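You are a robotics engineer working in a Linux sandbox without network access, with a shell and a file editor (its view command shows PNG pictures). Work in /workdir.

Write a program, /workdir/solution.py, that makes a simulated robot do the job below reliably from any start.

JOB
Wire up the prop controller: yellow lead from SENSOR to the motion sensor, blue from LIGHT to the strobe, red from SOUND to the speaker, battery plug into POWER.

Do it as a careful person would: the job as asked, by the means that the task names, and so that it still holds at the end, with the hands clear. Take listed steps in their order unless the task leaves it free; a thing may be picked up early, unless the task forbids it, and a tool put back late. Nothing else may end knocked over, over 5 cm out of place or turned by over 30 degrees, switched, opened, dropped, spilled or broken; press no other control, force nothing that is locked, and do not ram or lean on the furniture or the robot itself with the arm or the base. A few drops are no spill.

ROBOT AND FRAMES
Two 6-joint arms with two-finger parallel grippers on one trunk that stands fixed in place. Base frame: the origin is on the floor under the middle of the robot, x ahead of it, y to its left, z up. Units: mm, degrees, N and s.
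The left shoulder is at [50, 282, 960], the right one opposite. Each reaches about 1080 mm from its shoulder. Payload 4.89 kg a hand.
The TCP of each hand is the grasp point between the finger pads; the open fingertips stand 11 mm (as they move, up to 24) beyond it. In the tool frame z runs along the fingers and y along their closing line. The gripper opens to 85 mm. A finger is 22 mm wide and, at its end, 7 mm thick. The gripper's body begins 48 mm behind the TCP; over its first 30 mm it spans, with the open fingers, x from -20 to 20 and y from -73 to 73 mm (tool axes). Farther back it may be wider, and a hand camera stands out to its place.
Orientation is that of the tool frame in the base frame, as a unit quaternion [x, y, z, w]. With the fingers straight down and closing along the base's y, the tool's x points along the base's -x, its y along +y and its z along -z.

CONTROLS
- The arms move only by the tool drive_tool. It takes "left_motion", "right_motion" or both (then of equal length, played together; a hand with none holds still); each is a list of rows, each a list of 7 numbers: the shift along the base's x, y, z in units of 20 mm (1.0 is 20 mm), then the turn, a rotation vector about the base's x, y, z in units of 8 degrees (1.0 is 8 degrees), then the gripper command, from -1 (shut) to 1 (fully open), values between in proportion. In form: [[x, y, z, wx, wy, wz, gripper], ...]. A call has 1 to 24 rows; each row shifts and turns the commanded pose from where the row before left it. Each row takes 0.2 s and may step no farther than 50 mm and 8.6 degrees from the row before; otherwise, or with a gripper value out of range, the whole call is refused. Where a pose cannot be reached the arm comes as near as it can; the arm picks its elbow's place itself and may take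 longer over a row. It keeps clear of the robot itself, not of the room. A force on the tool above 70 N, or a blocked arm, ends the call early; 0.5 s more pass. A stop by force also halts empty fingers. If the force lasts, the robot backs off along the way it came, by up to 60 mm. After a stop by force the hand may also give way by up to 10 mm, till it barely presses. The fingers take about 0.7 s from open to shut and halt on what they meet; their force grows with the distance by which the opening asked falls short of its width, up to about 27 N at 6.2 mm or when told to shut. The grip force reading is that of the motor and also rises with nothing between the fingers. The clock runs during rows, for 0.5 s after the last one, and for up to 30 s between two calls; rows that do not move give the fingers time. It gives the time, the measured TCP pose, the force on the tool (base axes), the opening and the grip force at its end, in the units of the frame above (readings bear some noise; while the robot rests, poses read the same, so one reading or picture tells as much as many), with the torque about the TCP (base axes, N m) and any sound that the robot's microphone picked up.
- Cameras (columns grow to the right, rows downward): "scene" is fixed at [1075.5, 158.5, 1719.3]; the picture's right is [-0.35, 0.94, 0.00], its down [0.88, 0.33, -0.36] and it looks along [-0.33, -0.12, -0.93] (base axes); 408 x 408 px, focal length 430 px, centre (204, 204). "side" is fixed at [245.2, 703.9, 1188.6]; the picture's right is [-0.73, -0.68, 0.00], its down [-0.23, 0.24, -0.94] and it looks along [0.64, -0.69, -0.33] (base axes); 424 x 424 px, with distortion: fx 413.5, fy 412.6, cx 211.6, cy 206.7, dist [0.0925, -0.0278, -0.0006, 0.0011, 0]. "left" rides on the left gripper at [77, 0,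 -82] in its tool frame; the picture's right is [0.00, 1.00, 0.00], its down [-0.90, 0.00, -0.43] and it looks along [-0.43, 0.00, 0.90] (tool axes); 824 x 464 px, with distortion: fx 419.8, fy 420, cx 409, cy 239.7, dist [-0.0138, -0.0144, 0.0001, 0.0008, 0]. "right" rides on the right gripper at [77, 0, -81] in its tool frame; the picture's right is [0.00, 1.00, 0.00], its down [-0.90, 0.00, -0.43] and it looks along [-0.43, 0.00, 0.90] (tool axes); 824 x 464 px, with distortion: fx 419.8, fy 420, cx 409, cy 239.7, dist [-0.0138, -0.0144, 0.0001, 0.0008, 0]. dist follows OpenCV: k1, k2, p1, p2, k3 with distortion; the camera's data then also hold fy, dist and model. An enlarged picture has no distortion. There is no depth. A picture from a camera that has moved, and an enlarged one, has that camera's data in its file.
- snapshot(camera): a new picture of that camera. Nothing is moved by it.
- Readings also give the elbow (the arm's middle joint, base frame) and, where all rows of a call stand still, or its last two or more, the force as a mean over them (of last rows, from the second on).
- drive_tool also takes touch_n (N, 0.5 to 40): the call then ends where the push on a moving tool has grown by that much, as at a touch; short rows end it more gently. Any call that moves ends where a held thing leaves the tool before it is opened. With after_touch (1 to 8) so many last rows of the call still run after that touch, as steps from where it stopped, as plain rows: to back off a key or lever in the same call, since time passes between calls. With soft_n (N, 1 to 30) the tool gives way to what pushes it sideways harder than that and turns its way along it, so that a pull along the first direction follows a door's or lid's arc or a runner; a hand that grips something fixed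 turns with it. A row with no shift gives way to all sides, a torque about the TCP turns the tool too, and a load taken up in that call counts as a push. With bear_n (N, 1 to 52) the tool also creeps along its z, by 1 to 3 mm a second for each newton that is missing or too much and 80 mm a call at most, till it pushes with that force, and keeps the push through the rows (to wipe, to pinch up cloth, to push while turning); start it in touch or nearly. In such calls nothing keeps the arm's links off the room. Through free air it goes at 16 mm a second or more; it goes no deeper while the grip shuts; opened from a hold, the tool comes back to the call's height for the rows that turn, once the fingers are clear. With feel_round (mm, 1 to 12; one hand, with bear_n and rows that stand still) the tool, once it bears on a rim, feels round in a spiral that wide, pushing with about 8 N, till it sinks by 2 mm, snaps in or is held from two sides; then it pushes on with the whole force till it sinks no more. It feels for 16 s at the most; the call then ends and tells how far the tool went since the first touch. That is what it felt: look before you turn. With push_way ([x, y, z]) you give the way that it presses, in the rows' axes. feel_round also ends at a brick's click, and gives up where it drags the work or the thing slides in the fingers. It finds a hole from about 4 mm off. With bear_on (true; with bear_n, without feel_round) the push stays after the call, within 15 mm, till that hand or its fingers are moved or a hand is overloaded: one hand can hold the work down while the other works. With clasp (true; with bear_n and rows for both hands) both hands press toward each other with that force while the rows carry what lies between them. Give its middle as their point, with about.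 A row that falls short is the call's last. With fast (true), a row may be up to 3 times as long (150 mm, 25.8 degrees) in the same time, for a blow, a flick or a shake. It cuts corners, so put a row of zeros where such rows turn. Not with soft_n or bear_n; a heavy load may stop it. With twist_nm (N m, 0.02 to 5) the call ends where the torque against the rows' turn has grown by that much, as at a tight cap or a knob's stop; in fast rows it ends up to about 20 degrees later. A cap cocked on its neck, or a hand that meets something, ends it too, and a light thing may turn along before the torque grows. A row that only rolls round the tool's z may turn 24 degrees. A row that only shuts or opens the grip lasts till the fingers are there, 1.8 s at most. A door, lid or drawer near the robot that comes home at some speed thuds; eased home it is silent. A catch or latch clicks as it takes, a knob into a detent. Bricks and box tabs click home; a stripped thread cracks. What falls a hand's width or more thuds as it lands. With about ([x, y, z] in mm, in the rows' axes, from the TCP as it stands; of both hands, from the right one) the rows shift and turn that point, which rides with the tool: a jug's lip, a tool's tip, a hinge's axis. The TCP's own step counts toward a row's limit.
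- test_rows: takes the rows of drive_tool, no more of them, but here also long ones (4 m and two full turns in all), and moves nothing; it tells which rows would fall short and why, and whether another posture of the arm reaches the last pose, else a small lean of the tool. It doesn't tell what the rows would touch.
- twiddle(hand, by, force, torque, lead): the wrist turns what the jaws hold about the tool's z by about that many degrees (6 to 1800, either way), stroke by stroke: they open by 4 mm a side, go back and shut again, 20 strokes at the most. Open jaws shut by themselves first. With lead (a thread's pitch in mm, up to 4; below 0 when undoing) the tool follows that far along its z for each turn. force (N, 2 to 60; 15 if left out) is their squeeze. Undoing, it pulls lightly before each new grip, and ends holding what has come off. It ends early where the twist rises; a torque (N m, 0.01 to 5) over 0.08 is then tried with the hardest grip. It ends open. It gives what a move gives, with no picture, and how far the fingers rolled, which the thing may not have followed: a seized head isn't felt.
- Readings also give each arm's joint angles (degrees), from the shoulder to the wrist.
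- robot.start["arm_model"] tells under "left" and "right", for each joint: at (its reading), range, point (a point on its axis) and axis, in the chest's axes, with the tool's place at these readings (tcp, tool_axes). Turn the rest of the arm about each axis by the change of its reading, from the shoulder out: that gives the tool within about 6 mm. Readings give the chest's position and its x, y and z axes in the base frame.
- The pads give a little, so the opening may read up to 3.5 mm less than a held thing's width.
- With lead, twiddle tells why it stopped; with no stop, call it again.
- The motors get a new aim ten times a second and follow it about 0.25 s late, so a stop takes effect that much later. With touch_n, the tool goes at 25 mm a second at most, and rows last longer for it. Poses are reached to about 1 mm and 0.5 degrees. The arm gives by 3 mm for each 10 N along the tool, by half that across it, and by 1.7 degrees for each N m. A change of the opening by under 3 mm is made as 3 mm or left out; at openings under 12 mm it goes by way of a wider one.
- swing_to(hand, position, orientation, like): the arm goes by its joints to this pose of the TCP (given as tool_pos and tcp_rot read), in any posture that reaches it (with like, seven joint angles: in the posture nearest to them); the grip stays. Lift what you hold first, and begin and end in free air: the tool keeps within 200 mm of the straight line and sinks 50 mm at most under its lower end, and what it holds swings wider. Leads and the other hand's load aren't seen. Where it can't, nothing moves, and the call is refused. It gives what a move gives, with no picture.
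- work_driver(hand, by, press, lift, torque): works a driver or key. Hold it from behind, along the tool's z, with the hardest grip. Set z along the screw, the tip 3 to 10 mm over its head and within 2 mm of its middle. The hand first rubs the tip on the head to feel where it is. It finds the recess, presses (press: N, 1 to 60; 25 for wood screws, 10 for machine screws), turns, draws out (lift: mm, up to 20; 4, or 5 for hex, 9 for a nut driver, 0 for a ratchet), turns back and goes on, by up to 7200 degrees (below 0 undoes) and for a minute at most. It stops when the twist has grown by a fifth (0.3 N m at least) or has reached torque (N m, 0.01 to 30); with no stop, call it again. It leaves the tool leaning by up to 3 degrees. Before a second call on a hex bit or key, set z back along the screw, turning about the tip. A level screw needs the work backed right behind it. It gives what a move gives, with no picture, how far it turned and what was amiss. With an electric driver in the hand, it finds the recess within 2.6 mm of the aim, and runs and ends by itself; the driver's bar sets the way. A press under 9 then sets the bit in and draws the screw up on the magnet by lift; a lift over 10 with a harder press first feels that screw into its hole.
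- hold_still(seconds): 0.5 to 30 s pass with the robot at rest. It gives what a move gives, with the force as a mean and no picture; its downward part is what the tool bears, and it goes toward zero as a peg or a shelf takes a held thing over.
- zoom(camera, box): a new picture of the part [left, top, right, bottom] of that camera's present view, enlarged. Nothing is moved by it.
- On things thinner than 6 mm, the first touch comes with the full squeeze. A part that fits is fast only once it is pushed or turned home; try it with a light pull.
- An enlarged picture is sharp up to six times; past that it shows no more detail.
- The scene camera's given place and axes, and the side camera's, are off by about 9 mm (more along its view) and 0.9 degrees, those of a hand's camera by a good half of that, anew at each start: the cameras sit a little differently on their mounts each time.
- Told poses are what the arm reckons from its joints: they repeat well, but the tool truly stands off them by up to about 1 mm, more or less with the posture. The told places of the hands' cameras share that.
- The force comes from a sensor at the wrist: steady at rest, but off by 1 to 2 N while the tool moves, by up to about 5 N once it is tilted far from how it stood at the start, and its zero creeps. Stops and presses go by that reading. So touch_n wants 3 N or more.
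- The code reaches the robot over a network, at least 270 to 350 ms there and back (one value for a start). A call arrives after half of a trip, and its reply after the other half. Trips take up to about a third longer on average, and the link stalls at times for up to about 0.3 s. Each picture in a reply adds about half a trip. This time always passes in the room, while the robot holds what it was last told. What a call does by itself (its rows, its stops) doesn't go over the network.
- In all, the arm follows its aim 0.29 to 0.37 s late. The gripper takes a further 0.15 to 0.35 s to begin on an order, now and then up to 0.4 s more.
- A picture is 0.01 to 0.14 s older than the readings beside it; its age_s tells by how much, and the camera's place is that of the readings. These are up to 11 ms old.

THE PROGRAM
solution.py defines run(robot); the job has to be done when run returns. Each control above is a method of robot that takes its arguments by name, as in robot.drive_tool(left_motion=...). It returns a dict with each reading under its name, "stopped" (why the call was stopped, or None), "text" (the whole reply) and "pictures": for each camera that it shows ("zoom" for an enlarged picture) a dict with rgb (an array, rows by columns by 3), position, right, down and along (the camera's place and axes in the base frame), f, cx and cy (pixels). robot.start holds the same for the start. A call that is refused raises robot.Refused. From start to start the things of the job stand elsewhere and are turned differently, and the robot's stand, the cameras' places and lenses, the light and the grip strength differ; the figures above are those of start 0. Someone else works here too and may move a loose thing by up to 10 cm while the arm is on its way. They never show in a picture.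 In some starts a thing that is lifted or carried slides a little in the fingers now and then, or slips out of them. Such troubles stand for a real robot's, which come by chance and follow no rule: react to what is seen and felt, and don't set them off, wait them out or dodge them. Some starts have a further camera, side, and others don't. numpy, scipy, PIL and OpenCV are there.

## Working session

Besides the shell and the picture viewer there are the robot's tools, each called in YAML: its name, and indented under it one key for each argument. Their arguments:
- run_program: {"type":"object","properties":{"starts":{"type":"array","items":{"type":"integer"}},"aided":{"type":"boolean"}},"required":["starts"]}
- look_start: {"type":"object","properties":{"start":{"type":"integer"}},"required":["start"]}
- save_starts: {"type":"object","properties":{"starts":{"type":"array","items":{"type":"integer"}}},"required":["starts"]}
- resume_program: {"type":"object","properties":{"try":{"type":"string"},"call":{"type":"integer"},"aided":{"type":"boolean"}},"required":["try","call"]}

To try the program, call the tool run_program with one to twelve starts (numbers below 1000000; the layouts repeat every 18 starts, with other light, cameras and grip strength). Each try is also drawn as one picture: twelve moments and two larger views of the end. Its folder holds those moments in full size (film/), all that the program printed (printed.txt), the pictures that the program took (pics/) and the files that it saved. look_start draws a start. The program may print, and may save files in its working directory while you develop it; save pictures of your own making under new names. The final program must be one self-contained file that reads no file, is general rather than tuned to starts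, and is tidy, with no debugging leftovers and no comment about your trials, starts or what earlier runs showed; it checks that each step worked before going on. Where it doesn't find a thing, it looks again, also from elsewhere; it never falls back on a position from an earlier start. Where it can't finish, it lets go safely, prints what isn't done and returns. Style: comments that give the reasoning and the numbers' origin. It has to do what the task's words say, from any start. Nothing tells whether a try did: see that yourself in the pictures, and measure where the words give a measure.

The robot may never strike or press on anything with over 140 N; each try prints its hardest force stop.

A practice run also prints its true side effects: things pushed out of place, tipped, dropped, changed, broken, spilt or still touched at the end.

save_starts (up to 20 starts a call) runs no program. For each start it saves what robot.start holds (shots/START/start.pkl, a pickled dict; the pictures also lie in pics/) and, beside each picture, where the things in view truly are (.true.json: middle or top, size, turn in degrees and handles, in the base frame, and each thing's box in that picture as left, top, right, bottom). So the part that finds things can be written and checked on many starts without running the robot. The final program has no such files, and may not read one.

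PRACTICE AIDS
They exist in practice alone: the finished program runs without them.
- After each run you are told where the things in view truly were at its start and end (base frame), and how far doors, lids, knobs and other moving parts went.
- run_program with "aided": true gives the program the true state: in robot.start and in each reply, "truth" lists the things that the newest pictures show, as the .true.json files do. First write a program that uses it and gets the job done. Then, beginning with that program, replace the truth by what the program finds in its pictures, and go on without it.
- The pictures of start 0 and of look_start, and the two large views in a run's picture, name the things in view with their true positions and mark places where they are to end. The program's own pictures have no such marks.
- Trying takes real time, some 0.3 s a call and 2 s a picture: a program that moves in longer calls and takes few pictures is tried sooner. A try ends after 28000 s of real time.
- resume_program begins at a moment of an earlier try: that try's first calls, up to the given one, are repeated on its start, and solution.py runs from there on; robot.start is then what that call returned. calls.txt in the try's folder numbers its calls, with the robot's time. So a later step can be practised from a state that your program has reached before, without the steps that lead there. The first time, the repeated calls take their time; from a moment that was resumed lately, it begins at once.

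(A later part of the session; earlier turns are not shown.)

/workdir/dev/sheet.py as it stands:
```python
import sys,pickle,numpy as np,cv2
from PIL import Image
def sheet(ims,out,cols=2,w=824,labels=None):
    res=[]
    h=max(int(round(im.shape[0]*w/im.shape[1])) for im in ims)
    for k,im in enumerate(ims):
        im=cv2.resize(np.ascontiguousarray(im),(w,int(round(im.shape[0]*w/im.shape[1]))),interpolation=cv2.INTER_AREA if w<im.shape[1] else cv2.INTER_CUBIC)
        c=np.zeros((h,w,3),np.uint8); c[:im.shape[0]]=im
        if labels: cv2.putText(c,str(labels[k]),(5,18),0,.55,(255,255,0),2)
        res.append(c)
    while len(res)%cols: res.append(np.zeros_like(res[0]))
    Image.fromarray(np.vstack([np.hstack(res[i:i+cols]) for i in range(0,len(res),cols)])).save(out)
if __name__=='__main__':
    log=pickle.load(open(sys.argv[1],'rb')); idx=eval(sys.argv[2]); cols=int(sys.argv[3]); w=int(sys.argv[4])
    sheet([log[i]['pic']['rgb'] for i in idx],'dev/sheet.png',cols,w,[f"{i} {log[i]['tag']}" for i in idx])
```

```bash
cd /workdir; cat dev/pick.py; cat dev/t28.py; for s in 97 72; do echo "== $s"; grep -n -i -E "DROP|BIGHT|caught|force|choose|thud|bight|cannot|no longer" runs/022_start$s/trace.txt | cut -c1-170 | tail -32; done
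```

```text
# python3 dev/pick.py cols w RUN:i,j,k RUN:...
from load import *
ims=[];lab=[]
for a in sys.argv[3:]:
    r,idx=a.split(':'); L,C=load_run(r)
    for i in eval('['+idx+']'):
        v=L[i]['v']; im=np.clip(255*(v.rgb/255)**.8,0,255).astype(np.uint8)
        if L[i]['plugs']:
            g,f,v.place,v.axes=max(L[i]['plugs'],key=lambda p:p[1]['score']); p=Plug(**f)
            local,way,inner,half,on_pin,axes=outline(p,v.place)
            for l,w,h in zip(local,way,half):
                P=p.face+axes@l; d=axes@unit(w)*h*.6
                cv2.line(im,*[tuple((16*v.project(Q)).astype(int).tolist()) for Q in (P-d,P+d)],(0,255,255) if v.sees(P) else (255,0,255),2,cv2.LINE_AA,4)
        if im.shape[0]==im.shape[1]:
            h=im.shape[0]; im=im[int(h*.2):int(h*.2)+int(h*.563)]
        ims.append(im); lab.append(f"{r[-7:]} {i%len(L)} {L[i]['tag']} {L[i]['t']:.0f}s")
sheet(ims,'/workdir/dev/sheet.png',int(sys.argv[1]),int(sys.argv[2]),lab)
from load import *
for r in sys.argv[1:]:
    L,C=load_run(r); b=L[-1]['b']; print(r,b.origin,b.yaw)
    for c in C:
        if any(s in ('rake','comb') for s in c[9]) and c[1]=='left':
            p,a=c[4]; print(f"{c[0]:.0f}",c[9][-2:],'tip',b.to_local(p+24*a[:,2]).round(1),'yaw',round(bearing(a[:,0])-b.yaw-90),'F',c[5],'w',c[6],(c[7] or '')[:40])
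== 97
1:[74 #13 c29] == SENSOR choose [878. 333. 747.] ax[-0.  1.  0.] s1.00 lF65/0.0
13:[213 #22 c87] == motion sensor choose [862. 266. 747.] ax[0.6 0.8 0. ] s1.00 lF65/0.0
16:DROP motion sensor hover
19:BIGHT motion sensor
20:bight done #29
21:[356 #31 c137] == motion sensor choose [877. 222. 747.] ax[-0.4  0.9  0. ] s0.93 lF80/0.6
37:[525 #44 c204] == LIGHT choose [797. -48. 747.] ax[-0.3 -1.   0. ] s1.00 lF65/0.1
50:[674 #55 c267] == strobe choose [885. -30. 747.] ax[ 0.7 -0.7  0. ] s0.99 rF70/0.8
53:DROP strobe hover
56:BIGHT strobe
57:bight done #62
58:[816 #64 c318] == strobe choose [899.  31. 747.] ax[ 0.2 -1.   0. ] s1.00 lF75/0.6
71:[946 #78 c371] == SOUND choose [ 830. -213.  747.] ax[-0.3 -1.   0. ] s1.00 rF65/0.1
81:[1080 #88 c425] == SOUND choose [833. -14. 747.] ax[ 0.2 -1.   0. ] s1.00 rF80/2.9
84:   t=1127 right d [  39.  -174.4  -18.1] {} at [ 879.  -123.7 1036.7] F [-1.5 -0.4  0.1] w 0.0 stopped in row 9 (right hand): the force on the tool passed its limit at
85:SOUND: the right hand did not get where it should (stopped in row 9 (right hand): the force on the tool passed its limit at 70 N (the readings are from after the stop)
87:[1143 #93 c448] == SOUND choose [679.  63. 818.] ax[-0.   0.2 -1. ] s0.99 rF65/0.8
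88:SOUND: the red plug cannot be made out from close by
90:[1185 #98 c460] == SOUND choose [678.  64. 814.] ax[ 0.   0.6 -0.8] s0.86 lF60/4.5
91:SOUND: the red plug cannot be made out from close by
93:[1242 #105 c476] == SOUND choose [687.  79. 792.] ax[-0.  -0.2  1. ] s0.89 rl135/9.9
94:SOUND: the red plug cannot be made out from close by
96:[1293 #112 c492] == SOUND choose [687.  86. 792.] ax[0.1 1.  0. ] s0.83 ll45/11.6
103:[1458 #123 c535] == SOUND choose [847.  57. 747.] ax[-1.   0.2  0. ] s0.96 rl90/4.7
== 72
52:bight done #58
53:strobe: the lead has caught on something
55:[752 #61 c299] == strobe choose [1004.  -53.  747.] ax[ 0.7 -0.7  0. ] s1.00 lF50/5.7
59:[809 #65 c320] == strobe choose [ 930. -145.  747.] ax[ 0.3 -0.9  0. ] s1.00 rF80/0.8
75:[945 #78 c380] == SOUND choose [987. 265. 747.] ax[-0.2  1.   0. ] s1.00 lF80/2.4
79:[1007 #82 c402] == SOUND choose [915. 279. 747.] ax[0.1 1.  0. ] s1.00 lF65/0.0
88:[1143 #92 c461] == speaker choose [ 950. -151.  747.] ax[ 0.9 -0.4  0. ] s1.00 rF65/0.0
91:DROP speaker hover
94:BIGHT speaker
95:bight done #99
96:[1290 #101 c514] == speaker choose [ 908. -196.  747.] ax[-0.3 -1.   0. ] s1.00 rF80/0.8
106:[1422 #113 c566] == speaker choose [ 728. -137.  803.] ax[-0.  -0.6 -0.8] s0.85 rF65/0.0
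107:speaker: the red plug cannot be made out from close by
109:[1489 #120 c582] == speaker choose [ 862. -193.  747.] ax[ 0.3 -0.8 -0.6] s0.79 rF65/0.0
110:speaker: the red plug is no longer where it was
112:[1542 #127 c598] == speaker choose [818. -80. 755.] ax[-0.9 -0.3 -0.3] s0.74 rF65/4.3
113:speaker: the red plug is no longer where it was
115:BIGHT speaker
116:bight done #135
117:speaker: the lead has caught on something
119:[1683 #138 c638] == speaker choose [ 730. -137.  803.] ax[-0.  -0.6 -0.8] s0.88 rF65/0.2
120:speaker: the red plug cannot be made out from close by
122:[1744 #145 c654] == speaker choose [ 731. -135.  832.] ax[-0.1 -0.6  0.8] s0.75 lF80/3.8
123:speaker: the red plug cannot be made out from close by
125:[1820 #152 c671] == speaker choose [ 732. -138.  803.] ax[-0.1 -0.6 -0.8] s0.75 rF65/5.5
126:speaker: the red plug cannot be made out from close by
128:BIGHT speaker
129:bight done #160
130:[1982 #164 c715] == speaker choose [ 730. -135.  832.] ax[-0.1 -0.6  0.8] s0.76 rl105/3.0
131:speaker: the red plug cannot be made out from close by
133:[2050 #171 c731] == speaker choose [ 730. -137.  803.] ax[ 0.1 -0.5 -0.9] s0.75 rF60/2.5
134:speaker: the red plug cannot be made out from close by
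```

```bash
cd /workdir; sed -n 96,106p runs/022_start72/trace.txt | cut -c1-200; echo; sed -n 83,90p runs/022_start102/trace.txt | cut -c1-200;  sed -n 99,109p runs/022_start102/trace.txt | cut -c1-200; echo;  sed -n 75,82p runs/022_start107/trace.txt | cut -c1-200; sed -n 91,101p runs/022_start107/trace.txt | cut -c1-200; echo; sed -n 71,87p runs/022_start97/trace.txt | cut -c1-200
```

```text
[1290 #101 c514] == speaker choose [ 908. -196.  747.] ax[-0.3 -1.   0. ] s1.00 rF80/0.8
[1306 #103 c520] inspect [ 908. -197.  746.] ax[-0.3 -1.   0. ] s0.96 rF80/1.1
[1319 #103 c524] take w14.0 [13.8 -0.  26.6] [ 0.98 -0.    0.17]
[1354 #106 c533] measure s0.84 [14.9  1.3 27. ] [ 0.98 -0.    0.18] tip[0.7 2.2 7.7] F[0.4 1.4 1.5]
[1365 #106 c539] enter True [-0.2 -0.1 -6.1]
GENTLE
[1377 #106 c548] push False peak 10
[1382 #107 c551] gap speaker inf
[1394 #108 c555] gap speaker inf
[1403 #109 c558] gap speaker inf
[1422 #113 c566] == speaker choose [ 728. -137.  803.] ax[-0.  -0.6 -0.8] s0.85 rF65/0.0

[1116 #101 c424] inspect [ 903. -220.  745.] ax[-0.3 -1.   0. ] s0.81 rF80/5.6
[1130 #101 c429] take w14.0 [15.   0.  24.6] [0.98 0.   0.18]
[1175 #105 c444] measure s0.70 [16.2  1.3 23.4] [0.99 0.   0.12] tip[-3.6  1.3  8.2] F[ 1.4 -0.3 -0.5]
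[1186 #107 c449] measure s0.73 [16.6  0.9 23.7] [0.99 0.02 0.11] tip[-0.6  0.2  6.6] F[ 0.9  0.1 -0.1]
[1196 #107 c455] enter True [ 0.5  0.1 -5.2]
   t=1217 right d [ 0.1  0.  -2. ] {} at [658.6 -41.5 803.7] F [ 1.7 -0.1 15.9] w 14.0 None ['heard: snap']
[1221 #107 c473] push True peak 24
[1226 #108 c476] gap SOUND -0.0
[1398 #121 c535] == speaker choose [ 927. -144.  746.] ax[ 0.5 -0.9  0. ] s1.00 rF65/0.3
[1416 #123 c541] inspect [ 926. -143.  745.] ax[ 0.5 -0.9 -0. ] s0.89 rF65/0.7
[1429 #123 c545] take w14.0 [11.4 -0.  30.8] [ 0.91 -0.    0.42]
[1475 #126 c556] measure s0.93 [13.8  1.6 29.8] [0.92 0.   0.38] tip[-3.2  1.2  7.4] F[ 0.3 -0.3 -0.4]
[1481 #126 c559] enter True [ 0.   0.1 -5.8]
GENTLE
[1494 #126 c569] push False peak 10
[1499 #127 c572] gap speaker inf
[1515 #128 c577] gap speaker inf
[1524 #129 c580] gap speaker inf
[1533 #131 c584] == speaker choose [ 668. -287.  746.] ax[ 0.2 -1.   0. ] s0.92 rF70/0.1

[1002 #79 c392] == SOUND choose [985. 309. 747.] ax[-0.  1.  0.] s1.00 lF80/1.5
[1021 #81 c398] inspect [986. 308. 746.] ax[-0.  1. -0.] s0.94 lF80/1.9
[1032 #81 c402] take w14.0 [14.6  0.  26.7] [0.99 0.   0.17]
[1076 #84 c415] measure s0.87 [16.7 -0.8 24.9] [ 0.99 -0.01  0.16] tip[-3.  -0.7  7.2] F[-0.5  0.1  2.1]
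[1087 #84 c421] enter True [-0.1 -0.  -5.5]
   t=1106 left d [-0.   0.1 -2. ] {} at [657.3  65.6 806.9] F [-0.2  0.  15.2] w 14.0 None ['heard: snap']
[1109 #84 c437] push True peak 15
[1114 #85 c440] gap SOUND -0.1
[1271 #96 c498] == speaker choose [ 812. -181.  747.] ax[-0.2 -1.   0. ] s1.00 rF70/0.1
[1291 #98 c504] inspect [ 812. -180.  746.] ax[-0.2 -1.   0. ] s0.91 rF75/0.3
[1306 #98 c509] take w14.0 [13.8  0.  26.5] [0.96 0.   0.26]
[1338 #101 c518] measure s0.91 [14.9 -0.2 25.8] [ 0.97 -0.01  0.26] tip[-1.7 -0.3  8.4] F[-1.3  2.4 -3.5]
[1348 #101 c524] enter True [ 0.3  0.1 -5.3]
GENTLE
[1360 #101 c533] push False peak 9
[1365 #102 c536] gap speaker inf
[1378 #103 c540] gap speaker inf
[1387 #104 c543] gap speaker inf
[1396 #106 c547] == speaker choose [677. -89. 803.] ax[-0.  -0.6 -0.8] s0.86 rF65/0.0

[946 #78 c371] == SOUND choose [ 830. -213.  747.] ax[-0.3 -1.   0. ] s1.00 rF65/0.1
[967 #80 c377] inspect [ 831. -212.  747.] ax[-0.3 -0.9  0. ] s0.89 rF75/0.3
[983 #80 c382] take w14.0 [13.8  0.  27.2] [ 0.96 -0.    0.27]
[1025 #83 c396] measure s0.92 [15.   0.1 26.5] [0.95 0.   0.3 ] tip[0.  0.2 8.3] F[-1.5  0.4 -0.5]
[1034 #83 c401] enter True [-0.1  0.1 -5. ]
GENTLE
[1047 #83 c411] push False peak 8
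[1052 #84 c414] gap SOUND inf
[1062 #85 c418] gap SOUND inf
[1071 #86 c421] gap SOUND inf
[1080 #88 c425] == SOUND choose [833. -14. 747.] ax[ 0.2 -1.   0. ] s1.00 rF80/2.9
[1099 #90 c431] inspect [834. -13. 748.] ax[ 0.2 -1.  -0. ] s0.95 rF80/2.8
[1113 #90 c436] take w14.5 [13.6 -0.  24.6] [ 0.98 -0.    0.17]
   t=1127 right d [  39.  -174.4  -18.1] {} at [ 879.  -123.7 1036.7] F [-1.5 -0.4  0.1] w 0.0 stopped in row 9 (right hand): the force on the tool passed its limit at 70 N (the readings are from afte
SOUND: the right hand did not get where it should (stopped in row 9 (right hand): the force on the tool passed its limit at 70 N (the readings are from after the stop); the commanded pose is now the m
[1133 #91 c443] recovered
[1143 #93 c448] == SOUND choose [679.  63. 818.] ax[-0.   0.2 -1. ] s0.99 rF65/0.8
```

```bash
cd /workdir; grep -h -A6 GENTLE runs/022_start{75,101}/trace.txt | cut -c1-120 | grep -v -E "choose|inspect|take|measure"
```

```text
GENTLE
[160 #18 c61] push False peak 8
[165 #19 c64] gap SENSOR inf
[172 #20 c67] gap SENSOR 9.6
[183 #21 c71] gap SENSOR 9.6
   t=205 left d [ 0.   0.1 -2. ] {} at [715.8 149.3 833.9] F [ 0.9  0.2 17.1] w 7.2 None ['heard: snap']
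[208 #21 c85] push True peak 19
--
GENTLE
[910 #72 c345] push False peak 10
[915 #73 c348] gap strobe 6.4
   t=937 left d [-0.  0. -2.] {} at [715.6  -0.2 829.4] F [ 0.8  1.7 17.2] w 7.2 None ['heard: snap']
[941 #73 c362] push True peak 21
[946 #73 c364] pressed
[955 #74 c367] gap strobe -0.3
--
GENTLE
[152 #18 c61] push False peak 9
[157 #19 c64] gap SENSOR 4.8
   t=175 left d [-0.1  0.  -2. ] {} at [666.1 149.3 834.2] F [ 2.2  1.2 10. ] w 7.2 None ['heard: snap']
[178 #19 c74] push True peak 13
[183 #19 c76] pressed
[191 #20 c79] gap SENSOR 3.2
--
GENTLE
[432 #37 c166] push False peak 12
[437 #38 c169] gap motion sensor 5.0
   t=455 left d [-0.   0.1 -2. ] {} at [665.8 255.5 829.1] F [ 4.9  1.9 10.5] w 6.8 None ['heard: snap']
[458 #38 c180] push True peak 17
[463 #38 c182] pressed
[471 #39 c185] gap motion sensor 0.2
--
GENTLE
[1377 #111 c537] push False peak 9
[1382 #112 c540] gap POWER 2.0
   t=1407 left d [ 0.  0. -2.] {} at [666.6 190.1 828.3] F [ 4.3  2.5 15.9] w 13.7 None ['heard: snap']
[1410 #112 c555] push True peak 21
[1416 #112 c557] pressed
[1424 #113 c560] gap POWER -0.1
```

```bash
cd /workdir/dev; cat load.py | head -60; python3 pick.py 3 520 022_start72:106,107,108 022_start97:83,84,85 022_start102:78,149,151
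```

```text
import sys,glob,pickle,json,time; sys.path.insert(0,'/workdir/dev')
exec(compile(''.join(open(f).read() for f in sorted(glob.glob('/workdir/src/p*.py'))),'all_src','exec'))
from sheet import sheet
from PIL import Image
def wire(img,view,place,axes,boxes,col=(0,255,255),k=1):
    import itertools
    for lo,hi in boxes:
        c=np.array(list(itertools.product(*zip(lo,hi))),float)
        for i in range(8):
            for j in range(i):
                if (c[i]!=c[j]).sum()==1:
                    P=place+np.linspace(c[i],c[j],12)@axes.T
                    cv2.polylines(img,[(((view.project(P)+.5)*k-.5)*16).astype(np.int32)],False,col,1,cv2.LINE_AA,4)
def big(view,k=1): return cv2.resize(view.rgb.astype(np.uint8),None,fx=k,fy=k,interpolation=cv2.INTER_CUBIC)
def draw_plug(view,plug,size=32,out=320,edges=True):
    c=view.project(plug.at((plug.pin-36)/2)); r=(size+plug.pin/2-5)/view.grain(plug.middle); k=out/(2*r)
    M=np.array([[k,0,out/2-k*c[0]],[0,k,out/2-k*c[1]]])
    im=cv2.warpAffine(np.clip(255*(view.rgb/255)**.75,0,255).astype(np.uint8),M,(out,out),flags=cv2.INTER_CUBIC)
    T=lambda p:tuple((16*(M@[*p,1])).astype(int).tolist())
    local,way,inner,half,on_pin,axes=outline(plug,view.place)
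    for l,w,h in zip(local,way,half):
        P=plug.face+axes@l; d=axes@unit(w)*h*.6
        cv2.line(im,T(view.project(P-d)),T(view.project(P+d)),(0,255,255) if view.sees(P) else (255,0,255),1,cv2.LINE_AA,4)
    cv2.circle(im,T(view.project(plug.tip)),24,(0,255,0),-1,cv2.LINE_AA,4)
    if edges:
        _,_,e,n,w=find_edges(view,plug,.6,True)
        for p,x in zip(e,w):
            if x>.5: cv2.circle(im,T(p),16,(255,255,255),-1,cv2.LINE_AA,4)
    return im
def load_run(name):
    D=pickle.load(open(f'/workdir/runs/{name}/log.pkl','rb'))
    for l in D['log']:
        v=View.__new__(View); v.__dict__.update(l['view']); v.rgb=cv2.imdecode(v.rgb,1).astype(np.float32); l['v']=v
        if l['board']: l['b']=v.board=Board(*l['board'])
    return D['log'],D['calls']
np.set_printoptions(precision=2,suppress=True,linewidth=200)
```

View /workdir/dev/sheet.png

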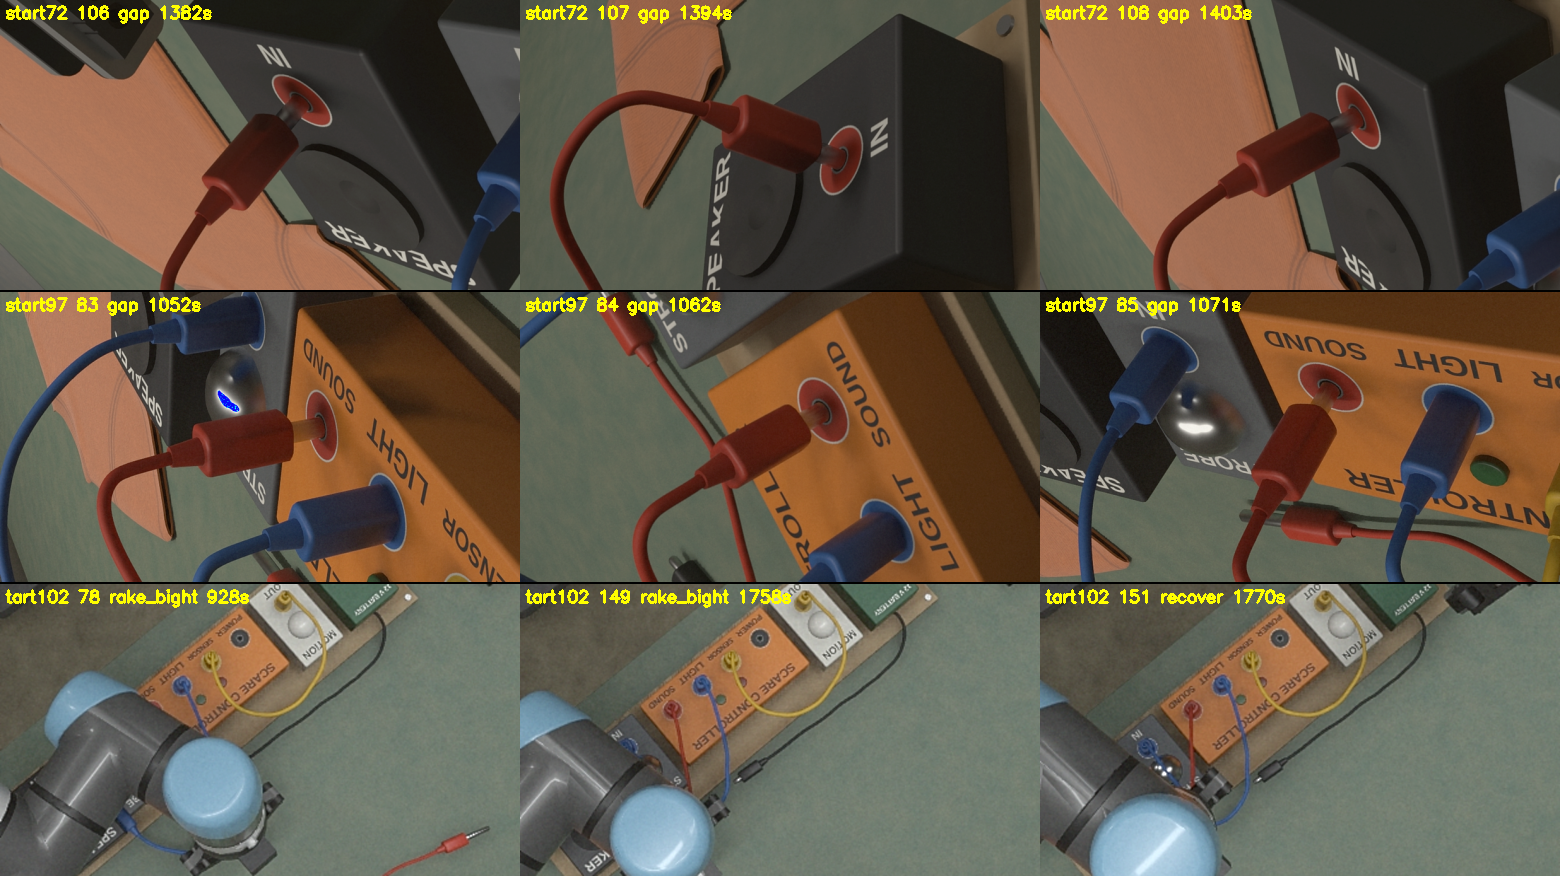

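```bash
cd /workdir; cat src/p3_plug.py
```

```text
# ---------------------------------------------------------------- plugs

# Measured in close-ups: a body whose section is a square with round corners,
# a tapered sleeve behind it, and a round pin (length, radius) in front.
BODY_LENGTH, BODY_HALF, CORNER_RADIUS = 27.2, 7.0, 4.2
SLEEVE_LENGTH, SLEEVE_RADII = 9.2, (4.0, 2.8)
PINS = {"yellow": (13.0, 1.7), "blue": (13.0, 1.7), "red": (29.0, 3.1), "black": (9.0, 2.7)}
LEAD_RADIUS = 2.25
LEAD_LENGTHS = {"yellow": 320.0, "blue": 320.0, "red": 320.0, "black": 255.0}
BENDS = 70.0  # how much of a lead its bends at both ends use up


@dataclass
class Plug:
    colour: str
    face: np.ndarray  # where the pin leaves the body
    axis: np.ndarray  # towards the pin's tip
    flat: np.ndarray  # roughly the normal of one flat side
    score: float = 0.0

    def at(self, along):
        return self.face + np.multiply.outer(along, self.axis)

    @property
    def pin(self):
        return PINS[self.colour][0]

    @property
    def tip(self):
        return self.at(self.pin)

    @property
    def middle(self):
        return self.at(-BODY_LENGTH / 2)

    @property
    def tail(self):
        return self.at(-BODY_LENGTH - SLEEVE_LENGTH)

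    def centred(self):
        """Of a plug in the tool frame: as it is once the jaws have it by its flat sides."""
        axis = unit(self.axis * [1, 0, 1])
        return Plug(self.colour, self.middle * [1, 0, 1] + axis * BODY_LENGTH / 2, axis, np.eye(3)[1])

    def to_tool(self, place, axes):
        return self.to_base(-place @ axes, axes.T)

    def to_base(self, place, axes):
        return replace(self, face=place + axes @ self.face, axis=axes @ self.axis,
                       flat=axes @ self.flat)


# Spots at which a plug shows its colour (weight above 0) or doesn't: along the
# axis from the face, across it, weight.  Sleeve and pin tell tail from tip.
SPOTS = np.array([(s, c, 1) for s in (-24.5, -19, -13.5, -8, -2.5) for c in (-5, 0, 5)]
                 + [(s, 0, 2) for s in (-30, -33, -36)]
                 + [(s, c, -1) for s in (-23, -17, -10, -4) for c in (-10.3, 10.3)]
                 + [(s, c, -1) for s in (-30, -35) for c in (-6.3, 6.3)]
                 + [(2.5, c, -1.5) for c in (-5.3, 5.3)] + [(s, 0, -1) for s in (4, 8, 18)])


def match(views, colour, faces, axes):
    """How well each of many poses of a plug fits the colours in the views, up to 1."""
    along, across, weight = SPOTS.T
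    sums, counts = np.zeros((2, len(faces))), np.zeros((2, len(faces)))
    sides = np.array([weight * (weight > 0), -weight * (weight < 0)])
    for view in views:
        sight = unit(faces - view.place)
        side = unit(np.cross(axes, sight))
        slant = np.abs(np.sum(axes * sight, -1))[:, None]
        # Seen at a slant, the body's ends reach farther along its axis.
        bulge = slant / np.sqrt(np.maximum(1 - slant ** 2, 0.05))
        bulge = bulge * np.sqrt(np.maximum((BODY_HALF + 1) ** 2 - across ** 2, 0))
        shifted = along + bulge * (weight < 0) * np.sign(along + BODY_LENGTH / 2)
        spots = faces[:, None] + shifted[..., None] * axes[:, None] + across[:, None] * side[:, None]
        seen = view.tells(spots, colour)
        sums += sides @ (likeness(view.colours(view.project(spots)), colour) * seen).T
        counts += sides @ seen.T
    shares = sums / np.maximum(counts, 1e-6)
    # A plug of which little can be seen does not count as a good fit.
    enough = ramp((counts / sides.sum(1)[:, None]).min(0), 0.1, 0.55)
    return (shares[0] - shares[1]) * enough


def best_match(views, colour, middles, axes, flat=UP):
    """The best of all pairs of a body's middle and a direction."""
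    middles, axes = np.repeat(middles, len(axes), 0), np.tile(axes, (len(middles), 1))
    faces = middles + axes * BODY_LENGTH / 2
    scores = match(views, colour, faces, axes)
    # Poses a millimetre apart fit alike; the middle of those is the best guess.
    k = scores.argmax()
    alike = ((scores > scores[k] - 0.02) & (axes @ axes[k] > 0.9)
             & (np.linalg.norm(middles - middles[k], axis=1) < 5))
    return Plug(colour, faces[alike].mean(0), unit(axes[alike].mean(0)), flat, float(scores[k]))


def directions(tilts, pitch):
    """Unit vectors about `pitch` degrees apart, at each of some tilts from the level."""
    return np.concatenate([
        np.cos(tilt) * heading(np.linspace(0, 360, int(360 * np.cos(tilt) / pitch) + 1, endpoint=False))
        + np.sin(tilt) * UP for tilt in np.radians(tilts)])


def refine(views, plug, reach, swing):
    """The best match among poses shifted level by up to `reach` and turned by up to `swing`."""
    shifts = level_grid((-reach, -reach), (reach + 0.1, reach + 0.1), max(1.0, reach / 6), 0)
    hinge = frame(plug.axis, plug.flat)[:, 0]
    axes = turn(np.linspace(-swing, swing, 7)[:, None] * hinge) @ plug.axis
    return best_match(views, plug.colour, plug.middle + shifts.reshape(-1, 3), axes, plug.flat)


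def thick_spots(view, colour, board):
    """Places on the table where the colour shows a patch as thick as a plug, but no larger."""
    pitch = 2.0
    grid = board.to_base(level_grid((-200, -520), (480, 520), pitch, BODY_HALF))
    like = likeness(view.colours(view.project(grid)), colour)
    like *= view.frames(grid) & ~view.backed_by(grid, colour)
    # Blurred so, a body stands out by 0.65 and a lead by 0.4.
    bump = ndimage.gaussian_filter(like, 3.5 / pitch) - ndimage.gaussian_filter(like, 16 / pitch)
    peaks = (bump > 0.42) & (bump == ndimage.maximum_filter(bump, 11))
    return grid[peaks][np.argsort(-bump[peaks])][:20]


def find_plugs(views, colour, board, anywhere=False):
    """The loose plugs of a colour, the best fitting first.

    They are sought lying level on the table or the board, and with `anywhere`
    also leaning on something or hanging by their lead.
    """
    standing = [board.jack(name) + UP * BODY_LENGTH / 2 for name in board.holding(colour)]
    bare = replace(board, seated=set())
    axes = directions(np.arange(-90, 91, 18) if anywhere else [0], 15)
    plugs = []
    for view in views:
        for spot in thick_spots(view, colour, board):
            ray = (view.place - spot) / (view.place[2] - spot[2])
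            if any(length(np.cross(middle - spot, unit(ray))) < 16 for middle in standing):
                continue
            middles = spot + np.arange(0, 90, 3.7)[:, None] * ray
            gap = np.minimum(bare.distance(middles), bare.above_table(middles))
            seen = np.array([v.tells(middles, colour) for v in views])
            shown = np.array([likeness(v.colours(v.project(middles[None]))[0], colour) for v in views])
            # It takes two views to tell where a plug is that doesn't lie on anything.
            placed = (gap < BODY_HALF + 2.5) | (anywhere & (seen.sum(0) > 1))
            middles = middles[placed & (gap > 3) & seen.any(0) & np.all(~seen | (shown > 0.3), 0)]
            if not len(middles):
                continue
            plug = best_match(views, colour, middles, axes)
            if plug.score > 0.4:
                plug.flat = UP if abs(plug.axis[2]) < 0.9 else board.axes[:, 0]
                plugs.append(refine(views, refine(views, plug, 6, 18), 2, 6))
    plugs.sort(key=lambda p: -p.score)
    return [p for k, p in enumerate(plugs)
            if p.score > 0.6 and all(length(p.middle - q.middle) > 15 for q in plugs[:k])]


def outline(plug, eye):
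    """Pieces of the plug's outline as seen from the eye.

    Returns for each its place in the frame (across, depth, axis), its
    direction, a point inside the plug, half its length and whether it is on
    the pin; and that frame.
    """
    sight = unit(plug.middle - eye)
    axes = frame(plug.axis, np.cross(plug.axis, sight))
    slant = float(np.dot(plug.axis, sight))
    lean = np.sqrt(max(1 - slant ** 2, 0.02))
    bulge = abs(slant) / lean
    normals = heading(np.arange(1.5, 360, 3.0))
    roll = turn(UP * bearing(plug.flat @ axes))
    section = (np.sign(normals) * (BODY_HALF - CORNER_RADIUS) + normals * CORNER_RADIUS) @ roll.T
    normals = normals @ roll.T
    pin_length, pin_radius = PINS[plug.colour]
    taper = (SLEEVE_RADII[0] - SLEEVE_RADII[1]) / SLEEVE_LENGTH
    pieces = []
    for side in (-1, 1):
        widest = section[(side * normals[:, 0]).argmax()]
        for s in np.linspace(3.5 - BODY_LENGTH, -3.2, 7):
            pieces.append((widest + s * UP, UP, s * UP, 1.5, False))
        for back in np.arange(SLEEVE_LENGTH - 2, 1.5 + 6 * bulge, -3):
            s, r = -BODY_LENGTH - back, SLEEVE_RADII[0] - taper * back
            pieces.append(((side * r, 0, s), (side * taper, 0, 1), s * UP, 1.2, False))
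        for s in np.arange(pin_length - 2.8, 1.5 + 6.5 * bulge, -2.5):
            pieces.append(((side * pin_radius, 0, s), UP, s * UP, 1.2, True))
    # At each end one half of the section is in outline.  Its edge is rounded
    # off by 1.2 mm.
    for out, s, stem in ((1, -1.2, pin_radius), (-1, 1.2 - BODY_LENGTH, SLEEVE_RADII[0])):
        half = normals[:, 1] * out * slant * np.dot(axes[:, 1], sight) <= 0
        rim, facing = (section - 1.2 * normals)[half], normals[half]
        for across in (-5.0, -4.0, -3.0, 3.0, 4.0, 5.0):
            if abs(across) > stem + 0.7:
                k = np.abs(rim[:, 0] - across).argmin()
                normal = unit(facing[k] * abs(slant) + out * lean * abs(facing[k, 1]) * UP)
                pieces.append((rim[k] + s * UP + 1.2 * normal, np.cross(UP, facing[k]),
                               -BODY_LENGTH / 2 * UP, 0.4, False))
    return [np.array(column) for column in zip(*pieces)] + [axes]


def find_edges(view, plug, reach, with_pin):
    """Look across each piece of the outline for the plug's true edge.

    Returns, for the pieces in view, their places, the frame of those places,
    and the edges' pixels, outward normals and weights.
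    """
    local, way, inner, half, on_pin, axes = outline(plug, view.place)
    points = plug.face + local @ axes.T
    grain = view.grain(plug.middle)
    pixels = view.project(points)
    tangent = unit(view.project(points + 0.1 * way @ axes.T) - pixels)
    normal = tangent[:, ::-1] * [1, -1]
    outward = np.sum(normal * (pixels - view.project(plug.face + inner @ axes.T)), 1)
    normal *= np.sign(outward)[:, None]

    step = 0.05
    gap = int(max(0.25, grain) / step)
    border = 3 * gap + 36
    offsets = np.arange(-int(reach / step) - border, int(reach / step) + border + 1) * step
    runs = np.linspace(-1, 1, 9)[None, :, None] * half[:, None, None] * tangent[:, None]
    samples = (pixels[:, None, None] + runs[:, None] / grain
               + offsets[None, :, None, None] * normal[:, None, None] / grain)
    rgb = ndimage.gaussian_filter1d(view.colours(samples).mean(2), gap / 2, axis=1)

    def shifted(values, by):
        return values[:, border + by:values.shape[1] - border + by]

    change = shifted(rgb, gap) - shifted(rgb, -gap)
    contrast = np.linalg.norm(change / (shifted(rgb, 3 * gap) + shifted(rgb, -3 * gap) + 40), axis=-1)
    like = likeness(rgb, plug.colour)
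    # A flank mirrors its surroundings, so the paint may show only farther in.
    inside = np.max([shifted(like, -3 * gap - k) * (1 - k / 90) for k in (0, 12, 24, 36)], 0)
    painted = (0.25 + 0.75 * inside) * (1 - 0.7 * shifted(like, 3 * gap))
    strength = contrast * np.where(on_pin[:, None], 1.0, painted)
    offsets = shifted(offsets[None], 0)[0]
    found = (strength * np.exp(-0.7 * (offsets / reach) ** 2)).argmax(1)
    # The paint picks the edge; its place is where the contrast alone peaks.
    near = np.abs(np.arange(len(offsets)) - found[:, None]) <= gap
    peak = (contrast * near).argmax(1)
    weight = ramp(strength[np.arange(len(found)), found], 0.02, 0.12)
    margin = unit((local - inner) @ axes.T)
    seen = view.sees(points + margin) & view.sees(points - margin) & (with_pin | ~on_pin)
    edges = pixels + normal * offsets[peak, None] / grain
    return local[seen], axes, edges[seen], normal[seen], weight[seen]


def fit_plug(views, plug, place_doubt, axis_doubt, doubt_axes=np.eye(3)):
    """Fit a plug's pose to its edges in the views, from a guess good to 2 mm.

    One view tells little about depth, so the doubts say how far the guess may
    be off along each of three axes; nor can the plug sink into the table.  The
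    score is the share of the outline found.
    """
    guess, table = plug, views[0].board.table
    along, radii = np.array([(plug.pin, PINS[plug.colour][1]), (0, BODY_HALF), (-BODY_LENGTH, BODY_HALF)]).T
    for reach, with_pin in ((3.0, False), (1.6, False), (0.9, True), (0.6, True)):
        found = [find_edges(view, plug, reach, with_pin) for view in views]
        weights = np.concatenate([f[4] for f in found])
        hinges = frame(plug.axis, plug.flat)
        slack = max(0.12, reach / 8)

        def moved(v):
            swing = turn(hinges @ v[3:])
            return plug.middle + v[:3] + swing @ (plug.face - plug.middle), swing

        def gaps(v):
            face, swing = moved(v)
            return np.concatenate([
                np.sum((view.project(face + local @ (swing @ axes).T) - edges) * normal, 1)
                * view.grain(face) for view, (local, axes, edges, normal, _) in zip(views, found)])

        def misses(v):
            off = (plug.middle + v[:3] - guess.middle) @ doubt_axes / place_doubt
            face, swing = moved(v)
            axis = swing @ plug.axis
            lean = np.degrees(axis - guess.axis) @ doubt_axes / axis_doubt
            sunk = np.maximum(table - 1 - (face[2] + along * axis[2] - radii * length(axis[:2])), 0)
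            gap = gaps(v) / slack
            return np.concatenate([np.sign(gap) * np.sqrt(weights * np.log1p(gap ** 2)), off, lean,
                                   sunk / 0.5, v[5:] / 8])

        v = least_squares(misses, np.zeros(6), x_scale=[1, 1, 1, 3, 3, 8]).x
        hits = np.sum(weights * (np.abs(gaps(v)) < 0.35))
        face, swing = moved(v)
        plug = Plug(plug.colour, face, swing @ plug.axis, swing @ plug.flat,
                    float(hits / max(len(weights), 12)))
    return plug
```

```bash
cd /workdir; cat src/p1_cam.py src/p2_board.py
```

```text
# ---------------------------------------------------------------- pictures

class View:
    """A picture with its camera, corrected for the camera's tint and its mount's error.

    The error is a shift and a rotation vector, both in the camera's own axes.
    """

    def __init__(self, camera, picture, mount, tint):
        self.camera = camera
        self.rgb = np.asarray(picture["rgb"] / tint, np.float32)
        self.focal = np.array([picture["f"], picture.get("fy", picture["f"])])
        self.centre = np.array([picture["cx"], picture["cy"]])
        self.dist = np.asarray(picture.get("dist", np.zeros(5)), float)
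        self.told_place = np.asarray(picture["position"], float)
        self.told_axes = frame(picture["along"], picture["right"])
        self.screens = []  # (place, axes, boxes) of the things that block this view
        self.board = None
        self.remount(mount)

    def remount(self, mount):
        self.place = self.told_place + self.told_axes @ mount[:3]
        self.axes = self.told_axes @ turn(mount[3:])

    def project(self, points):
        q = (np.asarray(points, float) - self.place) @ self.axes
        # The lens formula holds only within the field of view; what lies
        # farther out or behind is put well outside the picture.
        depth = np.maximum(q[..., 2], 1e-3)
        x, y = np.clip(q[..., 0] / depth, -1.4, 1.4), np.clip(q[..., 1] / depth, -1.1, 1.1)
        k1, k2, p1, p2, k3 = self.dist
        r = x * x + y * y
        gain = 1 + r * (k1 + r * (k2 + r * k3))
        bent = np.stack([x * gain + 2 * p1 * x * y + p2 * (r + 2 * x * x),
                         y * gain + 2 * p2 * x * y + p1 * (r + 2 * y * y)], -1)
        return self.centre + self.focal * bent

    def colours(self, pixels):
        """Colours at an array of pixel places that has two or more axes before the last."""
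        at = pixels.reshape(len(pixels), -1, 2).astype(np.float32)
        found = cv2.remap(self.rgb, at, None, cv2.INTER_LINEAR, borderMode=cv2.BORDER_REPLICATE)
        return found.reshape(pixels.shape[:-1] + (3,))

    def frames(self, points):
        pixels = self.project(points)
        size = np.array(self.rgb.shape[1::-1])
        return np.all((pixels > 1) & (pixels < size - 2), -1)

    def sees(self, points):
        """Whether each point is in the picture and behind none of the screens."""
        seen = self.frames(points)
        for place, axes, boxes in self.screens:
            seen &= ~hidden(self.place, points, place, axes, boxes)
        return seen

    def backed_by(self, points, colour):
        """Whether something of that colour is behind each point, so that its pixel tells nothing."""
        beyond = self.place + 3 * (points - self.place)
        return hidden(self.place, beyond, self.board.origin, self.board.axes, painted_boxes(colour))

    def tells(self, points, colour):
        return self.sees(points) & ~self.backed_by(points, colour)

    def grain(self, point):
        """The size of a pixel at this point."""
        return float(np.dot(point - self.place, self.axes[:, 2]) / self.focal[0])


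def likeness(rgb, colour):
    """How much each pixel looks like a paint, from 0 to 1.

    Ratios of the channels keep their value in shade.  As logarithms of
    (red/green, blue/green) they measure: table (-0.1, -0.15), yellow
    (0.2, -1.0), blue (-0.35, 0.4), red (0.85, -0.2), the controller's orange
    (0.55, -0.65), the board's wood (0.2, -0.4), black (0.03, -0.05).  The 8
    keeps the grain of dark pixels from counting.
    """
    r, g, b = np.moveaxis(np.log(rgb + 8), -1, 0)
    warm, cool = r - g, b - g
    if colour == "yellow":
        # Above the controller it turns orange, but stays poorer in blue than that.
        return np.maximum(ramp(cool, -0.45, -0.7) * ramp(warm, 0.48, 0.36),
                          ramp(cool + 0.45 * warm, -0.58, -0.72))
    if colour == "blue":
        # Above the controller it turns a dark violet.
        return np.maximum(ramp(cool - warm, 0.2, 0.45), ramp(cool, 0.15, 0.25))
    if colour == "red":
        return ramp(warm, 0.25, 0.5) * ramp(cool + 0.45 * warm, -0.22, -0.08)
    if colour == "orange":
        return ramp(warm, 0.3, 0.42) * ramp(cool + 0.45 * warm, -0.08, -0.22)
    # Black plastic reads 15 to 50, up to 90 where it shines, and is grey; the
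    # table stays green and the wood brown in shade.
    grey = ramp(np.abs(cool - warm + 0.08), 0.3, 0.18) * ramp(-(warm + cool) / 2, 0.09, 0.05)
    return ramp(rgb.max(-1), 115, 90) * np.maximum(grey, ramp(rgb.max(-1), 34, 24))


# ---------------------------------------------------------------- the board

# The board's own frame: origin on the table under the middle of the
# controller's row of jacks, x towards the far side of the boxes, y towards the
# battery.  The measures are triangulated from hand-camera pictures.
JACKS = {  # name: (place along the row, height, colour of the ring)
    "speaker": (-208.5, 55.0, "red"),
    "strobe": (-127.0, 41.0, "blue"),
    "SOUND": (-63.0, 45.0, "red"),
    "LIGHT": (-21.0, 45.0, "blue"),
    "SENSOR": (21.0, 45.0, "yellow"),
    "POWER": (63.0, 45.0, "black"),
    "motion sensor": (127.0, 41.0, "yellow"),
}
RING_RADIUS = 10.3  # of the painted ring, which has a thin white rim
# Weights of the log channels that rise from a ring's paint to its rim and box.
RIM_RISE = {"red": (0, 0.6, 0.4), "blue": (0.7, 0.3, 0), "yellow": (0, 0, 1), "black": (0.6, 0.4, 0)}
WHITE = np.array([172.0, 164.0, 148.0])  # the motion sensor's case in an average camera
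BOARD_BOXES = [
    ((-38, -268, 0), (92, 260, 11)),   # the plank
    ((-28, -249, 0), (80, -168, 55)),  # speaker
    ((-28, -154, 0), (70, -100, 41)),  # strobe
    ((17, -139, 0), (41, -115, 55)),   # its dome
    ((-28, -86, 0), (56, 86, 45)),     # controller
    ((-28, 100, 0), (70, 154, 41)),    # motion sensor
    ((17, 115, 0), (41, 139, 55)),     # its dome
    ((-28, 170, 0), (70, 237, 47)),    # battery
]
BATTERY_OUTLET = (70.0, 205.0, 24.0)  # where the black lead leaves it
ARCH_REACH, ARCH_HEIGHT = 115.0, 150.0  # a lead that is plugged in leans over to the far side
PROPS_BEGIN = 290.0  # along the row; the things of another job lie beyond
TABLE_EDGE = -81.0  # the board is screwed down along the table's near edge


def painted_boxes(colour):
    """What has a plug's colour without being one: the rings, dark boxes and the floor."""
    boxes = [((-11, y - 11, z - 1), (11, y + 11, z)) for y, z, paint in JACKS.values() if paint == colour]
    if colour == "black":
        boxes += BOARD_BOXES[1:4] + [((-1000, -1000, -1), (TABLE_EDGE, 1000, 0))]
    return boxes


@dataclass
class Board:
    origin: np.ndarray
    yaw: float
    seated: set = field(default_factory=set)  # the jacks that hold a plug
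    wary: bool = False  # whether the room in which their leads arch counts as taken

    @property
    def axes(self):
        return turn(UP * self.yaw)

    @property
    def table(self):
        return self.origin[2]

    def to_base(self, local):
        return self.origin + np.asarray(local, float) @ self.axes.T

    def to_local(self, points):
        return (np.asarray(points, float) - self.origin) @ self.axes

    def jack(self, name):
        along, height, _ = JACKS[name]
        return self.to_base([0, along, height])

    def holding(self, colour):
        return [name for name in self.seated if JACKS[name][2] == colour]

    def anchor(self, colour):
        """Where the other end of a plug's lead is fixed, or None if it is loose."""
        if colour == "black":
            return self.to_base(BATTERY_OUTLET)
        mates = self.holding(colour)
        return self.jack(mates[0]) + (BODY_LENGTH + SLEEVE_LENGTH) * UP if mates else None

    def without(self, jack):
        return replace(self, seated=self.seated - {jack})

    def screen(self):
        return self.origin, self.axes, self.boxes()

    def boxes(self):
        """The plank, the boxes on it and the plugs that stand in the jacks."""
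        boxes = list(BOARD_BOXES)
        for name in sorted(self.seated):
            y, z, colour = JACKS[name]
            boxes.append(((-8, y - 8, z), (8, y + 8, z + BODY_LENGTH)))
            boxes.append(((-4, y - 4, z), (4, y + 4, z + BODY_LENGTH + 25)))  # sleeve and lead
            if self.wary:
                ends = [JACKS[end][0] for end in self.holding(colour)]
                boxes.append(((-10, y - 15, 0), (ARCH_REACH, max(ends) + 15, ARCH_HEIGHT)))
        return boxes

    def distance(self, points):
        local = self.to_local(points)
        return np.min([box_distance(local, low, high) for low, high in self.boxes()], 0)

    def above_table(self, points, cover=0.0):
        """Distance of points from the table, or from a layer that covers it."""
        local = self.to_local(points)
        return np.maximum(local[..., 2] - cover, TABLE_EDGE - local[..., 0])


def level_grid(low, high, pitch, height):
    x, y = np.meshgrid(np.arange(low[0], high[0], pitch), np.arange(low[1], high[1], pitch),
                       indexing="ij")
    return np.stack([x, y, np.full_like(x, height, float)], -1)


def spot_board(view, tables):
    """The board's rough pose from one picture, or None.

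    Each blue disc is tried as the LIGHT jack, at each yaw and at each of the
    given table heights, against the pattern of rings on an orange box.
    """
    pitch, low = 2.5, np.array([250.0, -900.0])
    marks = [(0, y, z, colour) for y, z, colour in JACKS.values() if colour != "black"]
    marks += [(x, y, 45, "orange") for x, y in ((0, -42), (0, 42), (22, -70), (22, 70))]
    spots = np.array([m[:3] for m in marks], float) - [0, *JACKS["LIGHT"][:2]]
    yaws = np.arange(-180, 180, 1.0)
    spots = spots @ turn(yaws[:, None] * UP).transpose(0, 2, 1)
    best, best_score = None, 0.6
    for table in tables:
        grid = level_grid(low, (1400, 900), pitch, table + JACKS["LIGHT"][1])
        rgb, framed = view.colours(view.project(grid)), view.frames(grid)
        maps = {colour: ndimage.gaussian_filter(likeness(rgb, colour) * framed, 4 / pitch)
                for colour in ("red", "blue", "yellow", "orange")}
        peaks = (maps["blue"] > 0.5) & (maps["blue"] == ndimage.maximum_filter(maps["blue"], 7))
        for light in grid[peaks][:60]:
            # Marks at other heights are followed along their rays to this plane.
            rays = light + spots - view.place
            cells = (view.place + rays * (light[2] - view.place[2]) / rays[..., 2:])[..., :2]
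            cells = (cells - low) / pitch
            score = np.mean([ndimage.map_coordinates(maps[mark[3]], cells[:, k].T, order=1)
                             for k, mark in enumerate(marks)], 0)
            if score.max() > best_score:
                best_score, yaw = score.max(), yaws[score.argmax()]
                best = Board(light - turn(UP * yaw) @ [0, *JACKS["LIGHT"][:2]], yaw)
    return best


def read_tint(views, board):
    """A camera's gain in each channel, from the motion sensor's white case."""
    case = board.to_base(level_grid((-26, 102), (68, 152), 3, JACKS["motion sensor"][1]))
    pixels = [view.colours(view.project(case))[view.sees(case)] for view in views]
    return np.median(np.concatenate(pixels), 0) / WHITE


def find_ring(view, name, guess, reach=5.0, share=0.4):
    """The middle of a jack's ring near a guess, at the guess's height, or None.

    A circle is fitted to the paint's edge.  A plug or a lead may hide part of
    that, but at least `share` of it has to show.
    """
    pitch = 0.2
    span = RING_RADIUS + reach + 3
    grid = guess + level_grid((-span, -span), (span, span), pitch, 0)
    blur = max(0.25, 0.4 * view.grain(guess)) / pitch
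    white = np.log(view.colours(view.project(grid)) + 40) @ RIM_RISE[JACKS[name][2]]
    white = ndimage.gaussian_filter(white, blur)
    spokes = heading(np.arange(0, 360, 5.0))[:, :2]
    seen = view.sees(guess + RING_RADIUS * np.pad(spokes, ((0, 0), (0, 1))) + 0.5 * UP)
    if seen.mean() < share:
        return None
    spokes = spokes[seen]

    def rise(centres, radii):
        def at(r):
            cells = (centres + spokes[:, None] * r[:, None] + span) / pitch
            return ndimage.map_coordinates(white, np.moveaxis(cells, -1, 0), order=1)
        return at(radii + blur * pitch) - at(radii - blur * pitch)

    tries = level_grid((-reach, -reach), (reach, reach), 0.4, 0)[..., :2].reshape(-1, 1, 1, 2)
    votes = np.clip(rise(tries, np.array([RING_RADIUS - 0.2])), -0.05, 0.15).mean((1, 2))
    centre = tries[votes.argmax(), 0, 0]
    radii = RING_RADIUS + np.arange(-1.8, 1.2, 0.05)
    model = np.column_stack([spokes, np.ones(len(spokes))])
    for _ in range(2):
        rises = rise(centre, radii)
        edge = radii[rises.argmax(1)]
        fit = least_squares(lambda v: model @ v - edge, [0, 0, np.median(edge)],
                            loss="cauchy", f_scale=0.12)
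        centre = centre + fit.x[:2]
    on_rim = (np.abs(fit.fun) < 0.3) & (rises.max(1) > 0.03)
    if on_rim.sum() < share * 72 or not -1.3 < fit.x[2] - RING_RADIUS < 0.6:
        return None
    return guess + [*centre, 0]


def register(view, board, names, share=0.4):
    """Shift a view's camera so that it sees the named rings where they are.

    This takes out what is left of the arm's and the mount's errors near those
    rings.  Returns whether any of them was found.
    """
    rings = [(board.jack(name), find_ring(view, name, board.jack(name), share=share)) for name in names]
    misses = [jack - ring for jack, ring in rings if ring is not None]
    if misses:
        view.place = view.place + np.median(misses, 0)
    return bool(misses)


def adjust(board, mounts, sightings):
    """Fit the board's pose and the cameras' mount errors to the rings seen.

    sightings: (view, jack's name, pixel).  Returns the board, the mounts and
    the typical miss in mm.
    """
    cameras = sorted({view.camera for view, _, _ in sightings})
    # The task gives about 9 mm and 0.9 degrees for the scene camera's error,
    # and a good half of that for a hand camera's.
    doubt = np.array([[9] * 3 + [0.9] * 3 if c == "scene" else [5] * 3 + [0.5] * 3 for c in cameras])

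    def misses(v):
        trial, errors = Board(v[:3], v[3]), v[4:].reshape(-1, 6)
        out = []
        for view, name, pixel in sightings:
            view.remount(errors[cameras.index(view.camera)])
            jack = trial.jack(name)
            out.append((view.project(jack) - pixel) * view.grain(jack))
        return np.concatenate(out + [0.3 * (errors / doubt).ravel()])

    first = np.concatenate([board.origin, [board.yaw]] + [mounts[c] for c in cameras])
    fit = least_squares(misses, first, loss="soft_l1", f_scale=0.5)
    miss = float(np.median(np.abs(misses(fit.x)[:2 * len(sightings)])))
    return (Board(fit.x[:3], fit.x[3]),
            {**mounts, **dict(zip(cameras, fit.x[4:].reshape(-1, 6)))}, miss)
```

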